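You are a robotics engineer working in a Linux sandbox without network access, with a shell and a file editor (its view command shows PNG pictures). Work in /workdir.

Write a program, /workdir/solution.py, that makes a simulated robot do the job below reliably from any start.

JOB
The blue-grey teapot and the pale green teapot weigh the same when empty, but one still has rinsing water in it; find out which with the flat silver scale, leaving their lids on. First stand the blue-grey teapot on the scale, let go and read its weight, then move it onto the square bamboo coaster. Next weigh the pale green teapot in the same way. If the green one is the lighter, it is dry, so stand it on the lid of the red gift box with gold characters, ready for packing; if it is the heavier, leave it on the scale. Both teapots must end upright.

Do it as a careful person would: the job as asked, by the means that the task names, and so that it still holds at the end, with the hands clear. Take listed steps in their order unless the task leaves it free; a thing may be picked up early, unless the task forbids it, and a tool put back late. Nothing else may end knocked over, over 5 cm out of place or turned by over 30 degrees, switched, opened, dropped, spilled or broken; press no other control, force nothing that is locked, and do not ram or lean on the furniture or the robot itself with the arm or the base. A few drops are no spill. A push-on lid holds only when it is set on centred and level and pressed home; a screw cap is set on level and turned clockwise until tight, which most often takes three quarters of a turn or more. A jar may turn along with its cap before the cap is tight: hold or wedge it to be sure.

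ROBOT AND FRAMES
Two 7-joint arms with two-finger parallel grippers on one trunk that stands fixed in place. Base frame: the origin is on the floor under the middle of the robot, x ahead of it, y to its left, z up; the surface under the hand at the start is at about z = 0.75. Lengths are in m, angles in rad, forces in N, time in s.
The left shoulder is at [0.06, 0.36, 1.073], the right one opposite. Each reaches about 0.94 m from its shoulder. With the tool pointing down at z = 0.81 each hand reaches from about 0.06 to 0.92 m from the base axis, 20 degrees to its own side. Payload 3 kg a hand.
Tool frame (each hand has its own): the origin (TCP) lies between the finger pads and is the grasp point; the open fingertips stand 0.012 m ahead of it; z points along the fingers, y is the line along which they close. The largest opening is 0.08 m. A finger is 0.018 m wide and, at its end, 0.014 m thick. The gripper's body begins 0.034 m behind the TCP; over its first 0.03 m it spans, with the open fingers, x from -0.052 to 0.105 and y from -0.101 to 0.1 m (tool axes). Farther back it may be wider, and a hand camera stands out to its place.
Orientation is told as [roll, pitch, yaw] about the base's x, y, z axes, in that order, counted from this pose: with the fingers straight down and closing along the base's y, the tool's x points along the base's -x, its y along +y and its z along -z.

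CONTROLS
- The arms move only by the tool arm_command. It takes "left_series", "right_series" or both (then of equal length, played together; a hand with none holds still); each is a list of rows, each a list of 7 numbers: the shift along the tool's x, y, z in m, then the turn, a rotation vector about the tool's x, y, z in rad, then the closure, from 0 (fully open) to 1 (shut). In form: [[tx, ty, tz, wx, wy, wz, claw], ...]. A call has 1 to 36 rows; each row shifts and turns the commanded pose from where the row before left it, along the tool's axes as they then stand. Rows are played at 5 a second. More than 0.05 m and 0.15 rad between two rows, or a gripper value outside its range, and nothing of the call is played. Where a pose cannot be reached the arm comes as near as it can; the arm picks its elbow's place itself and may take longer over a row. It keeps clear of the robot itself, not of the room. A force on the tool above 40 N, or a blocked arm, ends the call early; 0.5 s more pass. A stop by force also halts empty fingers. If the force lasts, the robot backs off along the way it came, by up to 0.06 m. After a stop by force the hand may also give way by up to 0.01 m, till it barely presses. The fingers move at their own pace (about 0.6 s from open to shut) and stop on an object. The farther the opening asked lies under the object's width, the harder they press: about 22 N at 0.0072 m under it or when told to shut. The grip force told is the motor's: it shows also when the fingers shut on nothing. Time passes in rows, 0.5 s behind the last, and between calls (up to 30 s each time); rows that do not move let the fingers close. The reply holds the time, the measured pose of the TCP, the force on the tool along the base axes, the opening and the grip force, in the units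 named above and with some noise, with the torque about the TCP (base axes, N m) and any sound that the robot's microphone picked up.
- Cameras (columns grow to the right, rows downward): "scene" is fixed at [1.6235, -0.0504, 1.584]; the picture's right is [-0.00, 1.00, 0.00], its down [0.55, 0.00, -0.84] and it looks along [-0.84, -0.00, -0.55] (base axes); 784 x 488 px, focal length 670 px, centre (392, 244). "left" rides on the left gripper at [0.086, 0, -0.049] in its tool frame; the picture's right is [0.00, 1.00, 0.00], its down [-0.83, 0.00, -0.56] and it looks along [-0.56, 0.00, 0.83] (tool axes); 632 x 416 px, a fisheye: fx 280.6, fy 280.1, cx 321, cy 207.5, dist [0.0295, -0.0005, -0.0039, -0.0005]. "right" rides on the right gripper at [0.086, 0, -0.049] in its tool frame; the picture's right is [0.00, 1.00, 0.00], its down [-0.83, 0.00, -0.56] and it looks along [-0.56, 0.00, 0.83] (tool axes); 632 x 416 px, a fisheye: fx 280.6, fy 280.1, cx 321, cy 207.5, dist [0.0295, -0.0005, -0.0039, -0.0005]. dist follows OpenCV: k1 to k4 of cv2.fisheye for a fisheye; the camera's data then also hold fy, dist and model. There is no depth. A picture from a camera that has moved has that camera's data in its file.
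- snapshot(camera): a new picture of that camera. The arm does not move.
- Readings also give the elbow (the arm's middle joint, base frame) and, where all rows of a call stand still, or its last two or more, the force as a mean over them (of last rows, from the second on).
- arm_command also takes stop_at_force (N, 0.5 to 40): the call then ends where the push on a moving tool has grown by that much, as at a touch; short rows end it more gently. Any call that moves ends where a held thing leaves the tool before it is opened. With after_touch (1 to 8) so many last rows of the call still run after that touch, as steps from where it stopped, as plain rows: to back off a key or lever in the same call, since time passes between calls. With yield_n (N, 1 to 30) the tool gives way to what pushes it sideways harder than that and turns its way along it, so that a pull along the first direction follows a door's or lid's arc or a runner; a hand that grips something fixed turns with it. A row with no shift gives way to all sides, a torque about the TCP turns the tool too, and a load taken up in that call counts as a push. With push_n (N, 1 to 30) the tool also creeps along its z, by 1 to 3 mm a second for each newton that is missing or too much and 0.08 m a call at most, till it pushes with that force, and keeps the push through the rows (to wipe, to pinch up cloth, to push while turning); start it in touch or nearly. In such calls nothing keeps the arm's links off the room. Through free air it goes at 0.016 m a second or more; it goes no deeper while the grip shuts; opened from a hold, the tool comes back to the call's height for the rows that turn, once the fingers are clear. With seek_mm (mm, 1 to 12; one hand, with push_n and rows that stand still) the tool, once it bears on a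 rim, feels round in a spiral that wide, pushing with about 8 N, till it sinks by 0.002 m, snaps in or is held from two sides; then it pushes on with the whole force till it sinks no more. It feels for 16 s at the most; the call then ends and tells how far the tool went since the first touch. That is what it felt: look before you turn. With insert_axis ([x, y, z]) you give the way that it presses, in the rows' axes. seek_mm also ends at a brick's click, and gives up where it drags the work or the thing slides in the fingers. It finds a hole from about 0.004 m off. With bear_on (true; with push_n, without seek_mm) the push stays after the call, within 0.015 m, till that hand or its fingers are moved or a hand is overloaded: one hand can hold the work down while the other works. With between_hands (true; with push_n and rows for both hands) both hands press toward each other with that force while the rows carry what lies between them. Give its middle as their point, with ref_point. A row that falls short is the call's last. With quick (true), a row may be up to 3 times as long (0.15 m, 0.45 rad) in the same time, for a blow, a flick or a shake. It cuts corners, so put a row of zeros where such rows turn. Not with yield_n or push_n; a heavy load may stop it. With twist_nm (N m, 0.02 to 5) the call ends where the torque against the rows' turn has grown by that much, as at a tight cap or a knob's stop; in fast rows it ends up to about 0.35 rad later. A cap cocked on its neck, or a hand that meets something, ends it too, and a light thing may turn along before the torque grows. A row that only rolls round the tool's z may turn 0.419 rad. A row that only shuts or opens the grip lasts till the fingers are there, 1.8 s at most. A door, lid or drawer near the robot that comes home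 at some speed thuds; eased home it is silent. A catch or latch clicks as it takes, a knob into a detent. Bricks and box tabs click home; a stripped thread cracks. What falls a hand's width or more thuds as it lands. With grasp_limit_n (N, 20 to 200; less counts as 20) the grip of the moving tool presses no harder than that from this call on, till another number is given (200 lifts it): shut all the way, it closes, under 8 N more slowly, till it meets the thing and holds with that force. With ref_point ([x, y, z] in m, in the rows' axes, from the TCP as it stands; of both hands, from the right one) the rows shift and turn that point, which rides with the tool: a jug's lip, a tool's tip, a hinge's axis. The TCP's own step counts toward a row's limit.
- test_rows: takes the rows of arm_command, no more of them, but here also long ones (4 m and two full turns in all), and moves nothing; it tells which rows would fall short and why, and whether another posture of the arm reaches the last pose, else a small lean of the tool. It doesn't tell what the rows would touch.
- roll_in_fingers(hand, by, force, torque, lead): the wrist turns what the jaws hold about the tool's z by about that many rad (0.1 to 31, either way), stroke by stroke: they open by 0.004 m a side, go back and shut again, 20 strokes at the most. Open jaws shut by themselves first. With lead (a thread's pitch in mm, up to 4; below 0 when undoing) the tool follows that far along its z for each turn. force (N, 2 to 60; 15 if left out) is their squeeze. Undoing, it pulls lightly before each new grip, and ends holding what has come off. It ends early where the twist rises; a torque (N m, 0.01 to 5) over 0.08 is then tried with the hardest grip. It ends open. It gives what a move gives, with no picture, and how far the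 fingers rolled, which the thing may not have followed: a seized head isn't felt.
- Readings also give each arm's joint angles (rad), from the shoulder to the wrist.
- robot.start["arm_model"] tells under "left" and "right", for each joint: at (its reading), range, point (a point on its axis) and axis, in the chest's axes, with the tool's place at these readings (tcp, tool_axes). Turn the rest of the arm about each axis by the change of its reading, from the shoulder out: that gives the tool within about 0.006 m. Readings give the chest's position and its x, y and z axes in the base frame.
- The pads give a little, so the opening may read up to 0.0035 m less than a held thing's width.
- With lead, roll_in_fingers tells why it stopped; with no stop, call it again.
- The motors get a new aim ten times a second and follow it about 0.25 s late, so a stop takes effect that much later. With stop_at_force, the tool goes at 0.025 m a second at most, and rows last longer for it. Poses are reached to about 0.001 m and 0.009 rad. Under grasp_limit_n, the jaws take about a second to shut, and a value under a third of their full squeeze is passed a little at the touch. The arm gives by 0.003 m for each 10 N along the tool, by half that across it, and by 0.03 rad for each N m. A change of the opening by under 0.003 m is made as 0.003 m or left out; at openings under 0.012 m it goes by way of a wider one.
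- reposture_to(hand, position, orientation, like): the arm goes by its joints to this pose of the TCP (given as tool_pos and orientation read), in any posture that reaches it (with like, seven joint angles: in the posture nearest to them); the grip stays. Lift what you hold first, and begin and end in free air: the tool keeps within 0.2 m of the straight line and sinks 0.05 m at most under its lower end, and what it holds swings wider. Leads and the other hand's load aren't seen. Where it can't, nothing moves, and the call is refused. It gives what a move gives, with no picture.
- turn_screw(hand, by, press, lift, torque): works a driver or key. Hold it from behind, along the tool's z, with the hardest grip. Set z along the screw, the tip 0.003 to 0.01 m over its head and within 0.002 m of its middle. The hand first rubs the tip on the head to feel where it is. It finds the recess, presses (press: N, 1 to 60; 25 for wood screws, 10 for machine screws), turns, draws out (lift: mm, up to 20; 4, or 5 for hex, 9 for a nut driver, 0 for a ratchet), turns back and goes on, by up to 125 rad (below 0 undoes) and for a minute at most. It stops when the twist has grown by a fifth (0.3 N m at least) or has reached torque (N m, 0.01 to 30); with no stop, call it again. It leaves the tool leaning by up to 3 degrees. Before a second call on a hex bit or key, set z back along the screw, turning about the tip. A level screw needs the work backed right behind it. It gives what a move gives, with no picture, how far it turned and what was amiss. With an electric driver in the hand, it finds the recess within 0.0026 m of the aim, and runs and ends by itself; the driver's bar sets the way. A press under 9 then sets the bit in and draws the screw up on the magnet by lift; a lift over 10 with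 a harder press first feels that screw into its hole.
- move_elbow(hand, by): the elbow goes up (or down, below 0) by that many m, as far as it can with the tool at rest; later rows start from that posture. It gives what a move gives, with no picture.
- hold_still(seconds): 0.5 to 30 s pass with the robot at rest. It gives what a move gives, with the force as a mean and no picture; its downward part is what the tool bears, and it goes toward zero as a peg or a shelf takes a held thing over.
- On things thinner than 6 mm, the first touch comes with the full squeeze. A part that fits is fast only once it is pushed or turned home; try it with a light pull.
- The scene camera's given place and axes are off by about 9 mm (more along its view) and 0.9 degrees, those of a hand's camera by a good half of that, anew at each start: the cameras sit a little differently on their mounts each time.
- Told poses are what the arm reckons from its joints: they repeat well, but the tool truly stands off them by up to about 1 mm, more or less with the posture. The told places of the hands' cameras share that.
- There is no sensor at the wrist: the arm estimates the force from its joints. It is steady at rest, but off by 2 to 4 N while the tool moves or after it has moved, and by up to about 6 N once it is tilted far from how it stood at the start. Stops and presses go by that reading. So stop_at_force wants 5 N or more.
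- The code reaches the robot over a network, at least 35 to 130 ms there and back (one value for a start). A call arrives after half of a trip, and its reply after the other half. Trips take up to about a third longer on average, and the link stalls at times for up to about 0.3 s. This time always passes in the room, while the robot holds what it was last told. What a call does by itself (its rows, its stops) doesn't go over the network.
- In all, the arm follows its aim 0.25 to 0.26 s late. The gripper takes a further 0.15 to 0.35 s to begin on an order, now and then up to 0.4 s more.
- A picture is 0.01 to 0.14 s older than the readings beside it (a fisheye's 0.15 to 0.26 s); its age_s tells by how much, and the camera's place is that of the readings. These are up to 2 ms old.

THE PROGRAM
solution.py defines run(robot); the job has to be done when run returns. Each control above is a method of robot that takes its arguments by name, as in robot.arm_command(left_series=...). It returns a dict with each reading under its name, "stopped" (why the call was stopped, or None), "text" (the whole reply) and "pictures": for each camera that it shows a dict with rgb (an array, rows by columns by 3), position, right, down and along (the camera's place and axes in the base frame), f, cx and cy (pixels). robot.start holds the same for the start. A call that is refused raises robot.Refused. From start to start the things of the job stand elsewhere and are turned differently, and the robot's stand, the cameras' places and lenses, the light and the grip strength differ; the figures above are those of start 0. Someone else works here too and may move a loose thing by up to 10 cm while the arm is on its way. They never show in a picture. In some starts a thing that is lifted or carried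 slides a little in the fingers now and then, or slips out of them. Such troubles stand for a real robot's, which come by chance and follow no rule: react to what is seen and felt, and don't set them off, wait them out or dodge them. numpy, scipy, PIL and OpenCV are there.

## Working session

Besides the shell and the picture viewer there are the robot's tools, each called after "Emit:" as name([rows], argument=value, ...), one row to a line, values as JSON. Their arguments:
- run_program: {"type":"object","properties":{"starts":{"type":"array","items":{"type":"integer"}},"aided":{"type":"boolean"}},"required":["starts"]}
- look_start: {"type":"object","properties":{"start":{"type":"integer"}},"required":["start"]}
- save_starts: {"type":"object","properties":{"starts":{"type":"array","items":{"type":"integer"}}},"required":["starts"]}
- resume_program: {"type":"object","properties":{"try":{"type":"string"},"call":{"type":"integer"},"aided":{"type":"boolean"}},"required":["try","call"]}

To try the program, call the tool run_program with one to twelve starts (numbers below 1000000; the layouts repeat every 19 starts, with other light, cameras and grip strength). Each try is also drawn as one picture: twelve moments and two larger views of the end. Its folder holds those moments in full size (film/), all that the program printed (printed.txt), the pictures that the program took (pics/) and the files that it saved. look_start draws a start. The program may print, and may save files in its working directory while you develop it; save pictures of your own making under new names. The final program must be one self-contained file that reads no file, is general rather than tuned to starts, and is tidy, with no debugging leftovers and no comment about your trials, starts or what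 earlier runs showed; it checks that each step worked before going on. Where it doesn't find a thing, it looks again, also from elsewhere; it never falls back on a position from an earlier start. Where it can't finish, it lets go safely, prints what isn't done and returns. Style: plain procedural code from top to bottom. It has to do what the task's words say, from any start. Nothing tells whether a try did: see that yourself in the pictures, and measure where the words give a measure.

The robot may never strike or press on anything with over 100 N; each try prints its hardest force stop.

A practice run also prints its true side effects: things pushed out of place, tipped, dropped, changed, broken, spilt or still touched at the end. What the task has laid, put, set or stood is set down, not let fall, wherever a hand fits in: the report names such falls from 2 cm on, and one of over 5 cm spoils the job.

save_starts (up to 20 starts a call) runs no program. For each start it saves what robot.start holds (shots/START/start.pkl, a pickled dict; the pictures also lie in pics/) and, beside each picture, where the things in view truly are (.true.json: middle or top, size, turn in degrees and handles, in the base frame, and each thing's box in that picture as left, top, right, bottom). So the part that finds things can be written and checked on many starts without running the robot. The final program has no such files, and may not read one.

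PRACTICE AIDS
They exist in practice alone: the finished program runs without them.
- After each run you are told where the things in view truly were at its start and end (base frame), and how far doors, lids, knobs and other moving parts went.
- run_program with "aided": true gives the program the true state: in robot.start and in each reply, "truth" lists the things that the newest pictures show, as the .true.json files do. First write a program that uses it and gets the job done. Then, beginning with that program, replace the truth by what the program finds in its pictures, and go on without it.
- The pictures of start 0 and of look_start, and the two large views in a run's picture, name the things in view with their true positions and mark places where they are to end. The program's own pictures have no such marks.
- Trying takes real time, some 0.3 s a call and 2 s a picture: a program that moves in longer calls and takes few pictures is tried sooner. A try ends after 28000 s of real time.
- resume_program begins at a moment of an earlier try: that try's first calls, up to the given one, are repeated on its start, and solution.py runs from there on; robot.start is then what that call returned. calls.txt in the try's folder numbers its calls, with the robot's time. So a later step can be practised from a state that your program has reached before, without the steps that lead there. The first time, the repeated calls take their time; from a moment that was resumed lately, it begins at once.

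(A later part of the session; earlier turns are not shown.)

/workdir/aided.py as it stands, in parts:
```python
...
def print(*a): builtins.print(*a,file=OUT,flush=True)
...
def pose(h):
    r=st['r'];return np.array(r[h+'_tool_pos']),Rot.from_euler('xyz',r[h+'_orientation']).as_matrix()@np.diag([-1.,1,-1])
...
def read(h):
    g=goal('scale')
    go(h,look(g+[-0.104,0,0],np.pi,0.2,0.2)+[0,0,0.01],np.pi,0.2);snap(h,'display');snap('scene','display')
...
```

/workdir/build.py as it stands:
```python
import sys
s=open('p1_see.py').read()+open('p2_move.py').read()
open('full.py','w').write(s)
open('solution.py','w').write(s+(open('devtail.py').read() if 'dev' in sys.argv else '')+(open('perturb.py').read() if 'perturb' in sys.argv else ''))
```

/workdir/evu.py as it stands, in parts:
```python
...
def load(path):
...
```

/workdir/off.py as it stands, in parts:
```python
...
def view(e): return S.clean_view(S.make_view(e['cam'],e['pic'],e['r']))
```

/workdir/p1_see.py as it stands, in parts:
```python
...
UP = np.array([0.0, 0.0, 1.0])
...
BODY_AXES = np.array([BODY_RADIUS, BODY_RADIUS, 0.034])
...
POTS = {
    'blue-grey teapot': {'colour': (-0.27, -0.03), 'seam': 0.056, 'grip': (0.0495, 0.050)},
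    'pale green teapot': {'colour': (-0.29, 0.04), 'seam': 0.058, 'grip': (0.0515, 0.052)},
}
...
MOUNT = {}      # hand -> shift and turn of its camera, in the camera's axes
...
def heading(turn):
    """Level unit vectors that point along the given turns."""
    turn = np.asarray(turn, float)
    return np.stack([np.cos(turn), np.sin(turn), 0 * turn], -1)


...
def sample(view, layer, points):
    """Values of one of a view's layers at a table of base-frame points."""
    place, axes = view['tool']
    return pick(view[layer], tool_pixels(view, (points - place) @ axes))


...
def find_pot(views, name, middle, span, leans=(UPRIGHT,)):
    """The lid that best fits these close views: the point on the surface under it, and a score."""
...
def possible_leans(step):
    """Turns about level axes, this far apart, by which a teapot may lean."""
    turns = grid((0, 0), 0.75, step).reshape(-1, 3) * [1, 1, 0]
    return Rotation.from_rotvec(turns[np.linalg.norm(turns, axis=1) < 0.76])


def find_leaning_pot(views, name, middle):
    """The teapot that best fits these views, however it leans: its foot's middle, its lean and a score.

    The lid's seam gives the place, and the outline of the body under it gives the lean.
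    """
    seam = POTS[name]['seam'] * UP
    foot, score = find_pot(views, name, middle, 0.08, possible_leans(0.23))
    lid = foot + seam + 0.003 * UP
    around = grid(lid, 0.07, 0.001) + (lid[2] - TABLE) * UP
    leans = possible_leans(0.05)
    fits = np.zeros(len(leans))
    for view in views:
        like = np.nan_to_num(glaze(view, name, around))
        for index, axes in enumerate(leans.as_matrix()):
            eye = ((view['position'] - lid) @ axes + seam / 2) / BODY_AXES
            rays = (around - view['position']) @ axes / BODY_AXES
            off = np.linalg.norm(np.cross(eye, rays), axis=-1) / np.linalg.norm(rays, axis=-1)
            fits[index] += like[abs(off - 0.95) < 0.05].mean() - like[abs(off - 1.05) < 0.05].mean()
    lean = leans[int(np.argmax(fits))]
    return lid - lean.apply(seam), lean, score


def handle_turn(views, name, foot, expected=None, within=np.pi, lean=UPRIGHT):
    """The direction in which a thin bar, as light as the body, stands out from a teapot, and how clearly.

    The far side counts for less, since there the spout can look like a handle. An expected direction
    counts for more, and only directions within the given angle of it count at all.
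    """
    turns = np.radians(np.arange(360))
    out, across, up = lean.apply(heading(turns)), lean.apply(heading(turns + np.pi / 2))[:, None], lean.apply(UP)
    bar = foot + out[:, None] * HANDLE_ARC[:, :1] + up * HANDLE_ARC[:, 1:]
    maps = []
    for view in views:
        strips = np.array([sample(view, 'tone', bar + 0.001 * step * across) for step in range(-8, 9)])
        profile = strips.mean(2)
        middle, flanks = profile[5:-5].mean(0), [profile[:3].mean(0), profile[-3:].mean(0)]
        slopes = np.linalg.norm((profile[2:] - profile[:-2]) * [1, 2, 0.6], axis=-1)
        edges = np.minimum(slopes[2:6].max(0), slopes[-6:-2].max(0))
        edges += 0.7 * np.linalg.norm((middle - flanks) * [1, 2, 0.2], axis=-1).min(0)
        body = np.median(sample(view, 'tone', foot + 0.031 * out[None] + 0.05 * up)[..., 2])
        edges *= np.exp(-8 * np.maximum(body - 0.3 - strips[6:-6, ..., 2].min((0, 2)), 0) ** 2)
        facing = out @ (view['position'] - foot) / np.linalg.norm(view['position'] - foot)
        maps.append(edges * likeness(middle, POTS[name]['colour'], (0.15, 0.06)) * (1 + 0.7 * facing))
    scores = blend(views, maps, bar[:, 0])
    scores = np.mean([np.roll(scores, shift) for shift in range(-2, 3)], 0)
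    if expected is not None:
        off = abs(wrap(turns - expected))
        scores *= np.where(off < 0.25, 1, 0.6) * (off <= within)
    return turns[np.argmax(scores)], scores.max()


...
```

```bash
cd /workdir && cp p1_see.py v/p1_cand1.py && cp p2_move.py v/p2_cand1.py && python - <<'E'
s=open('p1_see.py').read()
a=s.index('def find_leaning_pot');b=s.index('def handle_turn')
new='''def outline_score(view, middle, lean):
    """From 0 to 1, how clear an edge a view shows along the outline of a teapot's body in this pose."""
    eye = lean.inv().apply(view['position'] - middle) / BODY_AXES
    rim = np.cross(eye, heading(np.arange(72) * np.pi / 36))
    rim *= np.sqrt(1 - 1 / (eye @ eye)) / np.linalg.norm(rim, axis=1, keepdims=True)
    rings = [lean.apply((eye / (eye @ eye) + size * rim) * BODY_AXES) for size in (0.96, 1.04)]
    inner, outer = sample(view, 'tone', middle + np.array(rings))
    return np.nan_to_num(np.tanh(np.linalg.norm((inner - outer) * [10, 20, 6], axis=1))).mean()


def find_leaning_pot(views, name, middle):
    """The teapot that best fits these views, however it leans: its foot's middle, its lean and a score.

    The lid's seam gives the place, and the outline of the body under it gives the lean.
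    """
    seam = POTS[name]['seam'] * UP
    foot, score = find_pot(views, name, middle, 0.08, possible_leans(0.23))
    lid = foot + seam + 0.003 * UP
    leans = possible_leans(0.05)
    fits = [sum(outline_score(view, lid - lean.apply(seam / 2), lean) for view in views) for lean in leans]
    lean = leans[int(np.argmax(fits))]
    return lid - lean.apply(seam), lean, score


'''
open('p1_see.py','w').write(s[:a]+new+s[b:])
E
python build.py && diff v/solution_cand1.py solution.py | head -50; cat > evw.py <<'E'
import pickle,time,full
from full import *
D=[d for d in pickle.load(open('/tmp/leanset.pkl','rb')) if d['sc']>=.24 and not d['label'].endswith('.2')]
up,le=[],[];t0=time.time()
for d in D:
    MOUNT.update(d['M']);full.find_pot=lambda *a:(d['foot'],d['sc'])
    f,lean,sc=find_leaning_pot(d['V'],d['name'],d['guess'])
    if d['true'] is None: print(d['label'],f.round(3),lean.as_rotvec().round(2));continue
    (up if d['true'][2]>.995 else le).append(np.arccos(min(1,lean.apply(UP)@d['true'])))
print(len(up),np.sort(up)[-4:].round(2),len(le),np.mean(le).round(3),np.sort(le)[-3:].round(2),(time.time()-t0)/len(D))
E
python evw.py; awk 'length>120' solution.py | wc -l
```

```text
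340a341,350
> def outline_score(view, middle, lean):
>     """From 0 to 1, how clear an edge a view shows along the outline of a teapot's body in this pose."""
>     eye = lean.inv().apply(view['position'] - middle) / BODY_AXES
>     rim = np.cross(eye, heading(np.arange(72) * np.pi / 36))
>     rim *= np.sqrt(1 - 1 / (eye @ eye)) / np.linalg.norm(rim, axis=1, keepdims=True)
>     rings = [lean.apply((eye / (eye @ eye) + size * rim) * BODY_AXES) for size in (0.96, 1.04)]
>     inner, outer = sample(view, 'tone', middle + np.array(rings))
>     return np.nan_to_num(np.tanh(np.linalg.norm((inner - outer) * [10, 20, 6], axis=1))).mean()
> 
> 
349d358
<     around = grid(lid, 0.07, 0.001) + (lid[2] - TABLE) * UP
351,358c360
<     fits = np.zeros(len(leans))
<     for view in views:
<         like = np.nan_to_num(glaze(view, name, around))
<         for index, axes in enumerate(leans.as_matrix()):
<             eye = ((view['position'] - lid) @ axes + seam / 2) / BODY_AXES
<             rays = (around - view['position']) @ axes / BODY_AXES
<             off = np.linalg.norm(np.cross(eye, rays), axis=-1) / np.linalg.norm(rays, axis=-1)
<             fits[index] += like[abs(off - 0.95) < 0.05].mean() - like[abs(off - 1.05) < 0.05].mean()
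---
>     fits = [sum(outline_score(view, lid - lean.apply(seam / 2), lean) for view in views) for lean in leans]
022_start115051_left [0.696 0.102 0.754] [0.15 0.   0.  ]
31 [0.07 0.1  0.1  0.1 ] 29 0.057 [0.1  0.11 0.14] 0.6109443258066647
0
```

Emit:
run_program(starts=[125,115,102], aided=false)

```text
start 125: the program ran to its end; ended at 287 s after 143 calls; force stops 0; side effects: none; picture: runs/024_start125/film.png
truly, at the start (base frame, m): teapot middle [0.73, 0.069, 0.778], turned -90.0 degrees; tea scale pan top [0.668, 0.22, 0.768], turned -90.0 degrees; bamboo coaster middle [0.408, 0.256, 0.753], turned -173.0 degrees; teapot middle [0.808, -0.29, 0.779], turned -178.0 degrees; small gift box lid middle [0.52, -0.17, 0.837], turned -90.0 degrees; teaspoon middle [0.595, 0.34, 0.757], turned 0.0 degrees; small gift box middle [0.52, -0.17, 0.798], turned -90.0 degrees; tea tin middle [0.705, 0.4, 0.805], turned -90.0 degrees; tea scale tare button middle [0.564, 0.165, 0.769], slid to -0.0 (shut 0.0, open 0.002); tea scale middle [0.65, 0.22, 0.759], turned -90.0 degrees; dial middle [0.58, 0.05, 0.798], turned to 0.0 degrees (shut 0.0, open 355.0); clay teapot lid middle [0.731, -0.138, 0.807], turned -90.0 degrees; cork stopper middle [0.759, -0.067, 0.816], turned -90.0 degrees; tea timer middle [0.58, 0.05, 0.767], turned -90.0 degrees; clay teapot middle [0.741, -0.14, 0.777], turned 164.0 degrees; order pad middle [0.822, 0.34, 0.755], turned -88.0 degrees
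truly, at the end (base frame, m): teapot middle [0.397, 0.256, 0.785], turned 0.0 degrees; tea scale pan top [0.668, 0.22, 0.768], turned -90.0 degrees; bamboo coaster middle [0.408, 0.256, 0.753], turned -173.0 degrees; teapot middle [0.507, -0.173, 0.879], turned 15.0 degrees; small gift box lid middle [0.52, -0.17, 0.837], turned -90.0 degrees; teapot lid middle [0.407, 0.255, 0.817], turned 70.0 degrees; pressed tea button middle [0.58, -0.455, 0.761], turned -90.0 degrees; pressed tea button middle [0.58, -0.425, 0.761], turned -90.0 degrees; tea dish middle [0.58, -0.44, 0.759], turned -90.0 degrees; tasting bowl middle [0.59, -0.59, 0.773], turned -90.0 degrees; teapot lid middle [0.516, -0.171, 0.912], turned 177.0 degrees; teaspoon middle [0.595, 0.34, 0.757], turned 0.0 degrees; tea tin middle [0.705, 0.4, 0.805], turned -90.0 degrees; small gift box middle [0.52, -0.17, 0.798], turned -90.0 degrees
truly, parts that move: tea scale tare button slides from 0 (shut) to 2 (open) mm: -0 at the start, -0 to -0 on the way, -0 at the end; dial turns from 0 (shut) to 355 (open) degrees: 0 at the start, 0 to 0 on the way, 0 at the end; travel case lid turns from 0 (shut) to 125 (open) degrees: 3.9 at the start, 3.9 to 3.9 on the way, 3.9 at the end
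The blue-grey teapot weighs 199 g.
The pale green teapot weighs 159 g.
The pale green teapot is dry and stands on the gift box.

start 115: the program ran to its end; ended at 299 s after 141 calls; force stops 0; side effects: none; picture: runs/024_start115/film.png
truly, at the start (base frame, m): teapot middle [0.73, 0.069, 0.778], turned -90.0 degrees; tea scale pan top [0.668, 0.22, 0.768], turned -90.0 degrees; bamboo coaster middle [0.442, 0.205, 0.753], turned 1.0 degrees; teapot middle [0.808, -0.29, 0.779], turned -178.0 degrees; small gift box lid middle [0.52, -0.17, 0.837], turned -90.0 degrees; small gift box middle [0.52, -0.17, 0.798], turned -90.0 degrees; tea scale tare button middle [0.564, 0.165, 0.769], slid to -0.0 (shut 0.0, open 0.002); dial middle [0.58, 0.05, 0.798], turned to 0.0 degrees (shut 0.0, open 355.0); tea scale middle [0.65, 0.22, 0.759], turned -90.0 degrees; clay teapot lid middle [0.731, -0.138, 0.807], turned -90.0 degrees; teaspoon middle [0.595, 0.34, 0.757], turned 0.0 degrees; tea timer middle [0.58, 0.05, 0.767], turned -90.0 degrees; cork stopper middle [0.759, -0.067, 0.816], turned -90.0 degrees; clay teapot middle [0.741, -0.14, 0.777], turned 164.0 degrees; tea tin middle [0.705, 0.4, 0.805], turned -90.0 degrees; teapot lid middle [0.73, 0.06, 0.81], turned -20.0 degrees
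truly, at the end (base frame, m): teapot middle [0.433, 0.205, 0.785], turned 0.0 degrees; tea scale pan top [0.668, 0.22, 0.768], turned -90.0 degrees; bamboo coaster middle [0.442, 0.205, 0.753], turned 1.0 degrees; teapot middle [0.509, -0.171, 0.879], turned 15.0 degrees; small gift box lid middle [0.52, -0.17, 0.837], turned -90.0 degrees; pressed tea button middle [0.58, -0.455, 0.761], turned -90.0 degrees; pressed tea button middle [0.58, -0.425, 0.761], turned -90.0 degrees; tea dish middle [0.58, -0.44, 0.759], turned -90.0 degrees; tasting bowl middle [0.59, -0.59, 0.773], turned -90.0 degrees; teapot lid middle [0.518, -0.169, 0.912], turned 175.0 degrees; teapot lid middle [0.442, 0.205, 0.817], turned 71.0 degrees; teaspoon middle [0.595, 0.34, 0.757], turned 0.0 degrees; tea tin middle [0.705, 0.4, 0.805], turned -90.0 degrees; small gift box middle [0.52, -0.17, 0.798], turned -90.0 degrees
truly, parts that move: tea scale tare button slides from 0 (shut) to 2 (open) mm: -0 at the start, -0 to -0 on the way, -0 at the end; dial turns from 0 (shut) to 355 (open) degrees: 0 at the start, 0 to 0 on the way, 0 at the end; travel case lid turns from 0 (shut) to 125 (open) degrees: 3.9 at the start, 3.9 to 3.9 on the way, 3.9 at the end
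The blue-grey teapot weighs 199 g.
The pale green teapot weighs 159 g.
The pale green teapot is dry and stands on the gift box.

start 102: the program ran to its end; ended at 449 s after 208 calls; force stops 0; side effects: none; picture: runs/024_start102/film.png
truly, at the start (base frame, m): teapot middle [0.73, 0.119, 0.778], turned -90.0 degrees; tea scale pan top [0.668, 0.27, 0.768], turned -90.0 degrees; bamboo coaster middle [0.35, 0.043, 0.753], turned -75.0 degrees; teapot middle [0.808, -0.24, 0.779], turned -178.0 degrees; small gift box lid middle [0.52, -0.12, 0.837], turned -90.0 degrees; small gift box middle [0.52, -0.12, 0.798], turned -90.0 degrees; tea scale tare button middle [0.564, 0.215, 0.769], slid to -0.0 (shut 0.0, open 0.002); clay teapot lid middle [0.731, -0.088, 0.807], turned -90.0 degrees; dial middle [0.58, 0.1, 0.798], turned to 0.0 degrees (shut 0.0, open 355.0); tea scale middle [0.65, 0.27, 0.759], turned -90.0 degrees; teapot lid middle [0.73, 0.11, 0.81], turned -20.0 degrees; clay teapot middle [0.741, -0.09, 0.777], turned 164.0 degrees; cork stopper middle [0.759, -0.017, 0.816], turned -90.0 degrees; tea timer middle [0.58, 0.1, 0.767], turned -90.0 degrees; teaspoon middle [0.595, 0.39, 0.757], turned 0.0 degrees; teapot lid middle [0.798, -0.24, 0.812], turned -18.0 degrees
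truly, at the end (base frame, m): teapot middle [0.352, 0.054, 0.785], turned -90.0 degrees; tea scale pan top [0.668, 0.27, 0.768], turned -90.0 degrees; bamboo coaster middle [0.35, 0.043, 0.753], turned -75.0 degrees; teapot middle [0.513, -0.12, 0.879], turned 0.0 degrees; small gift box lid middle [0.52, -0.12, 0.837], turned -90.0 degrees; tasting bowl middle [0.59, -0.54, 0.773], turned -90.0 degrees; pressed tea button middle [0.58, -0.405, 0.761], turned -90.0 degrees; tea dish middle [0.58, -0.39, 0.759], turned -90.0 degrees; pressed tea button middle [0.58, -0.375, 0.761], turned -90.0 degrees; teaspoon middle [0.595, 0.39, 0.757], turned 0.0 degrees; teapot lid middle [0.525, -0.121, 0.912], turned 154.0 degrees; tea tin middle [0.705, 0.45, 0.805], turned -90.0 degrees; tea scale tare button middle [0.564, 0.215, 0.769], slid to -0.0 (shut 0.0, open 0.002); tea scale middle [0.65, 0.27, 0.759], turned -90.0 degrees
truly, parts that move: tea scale tare button slides from 0 (shut) to 2 (open) mm: -0 at the start, -0 to -0 on the way, -0 at the end; dial turns from 0 (shut) to 355 (open) degrees: 0 at the start, 0 to 0 on the way, 0 at the end; travel case lid turns from 0 (shut) to 125 (open) degrees: 3.9 at the start, 3.9 to 3.9 on the way, 3.9 at the end
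The blue-grey teapot weighs 199 g.
The pale green teapot slipped out of the fingers.
The pale green teapot weighs 159 g.
The pale green teapot slipped out of the fingers.
The pale green teapot is dry and stands on the gift box.
```

View /workdir/runs/024_start102/film.png

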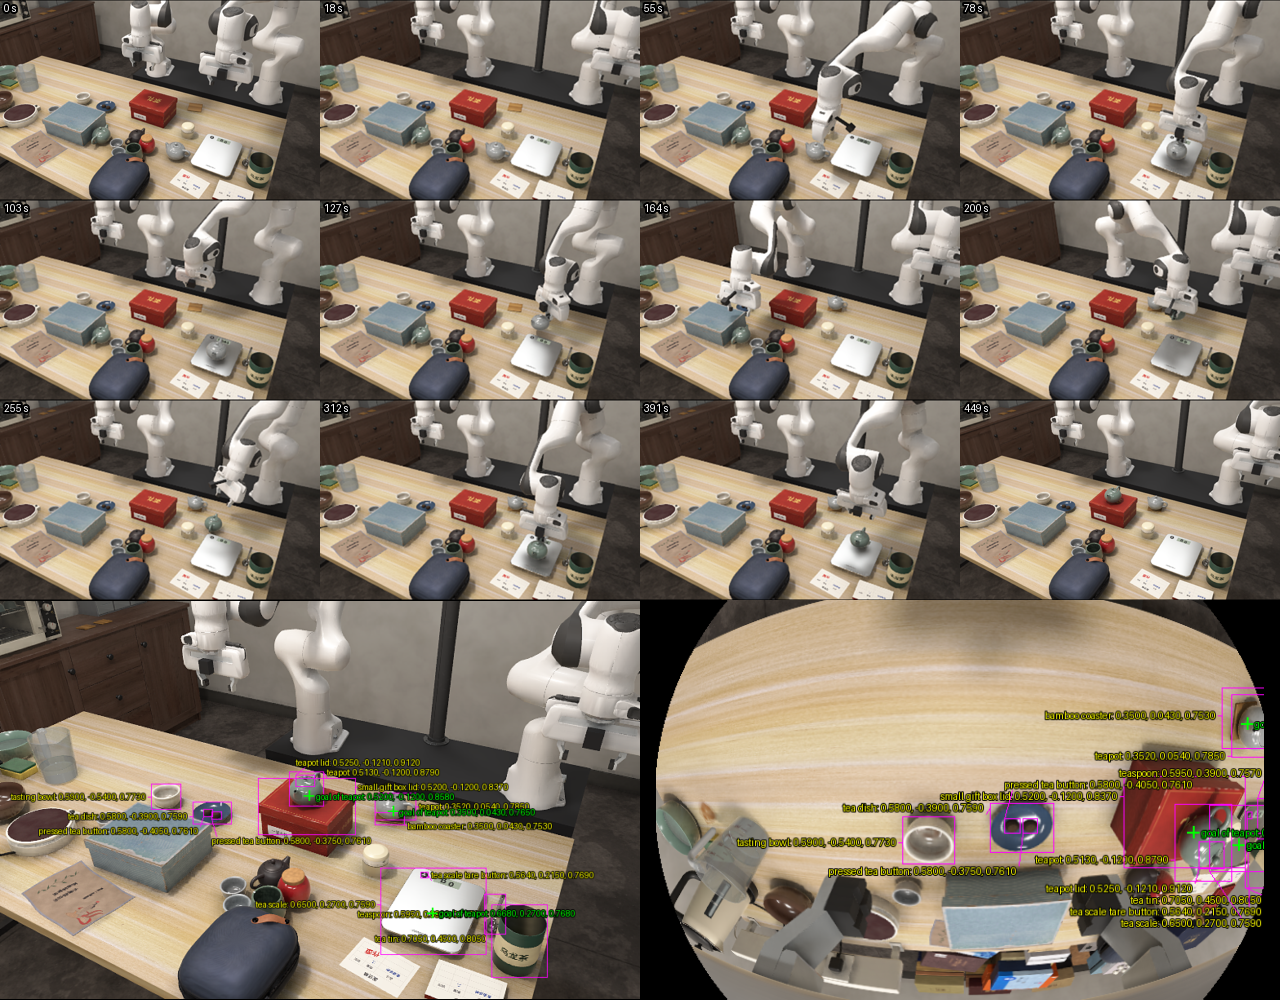

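```bash
cd /workdir && md5sum solution.py && cp solution.py v/solution_cand2.py
```

```text
7fa687e089a59d5c56d830b1e029431a  solution.py
```

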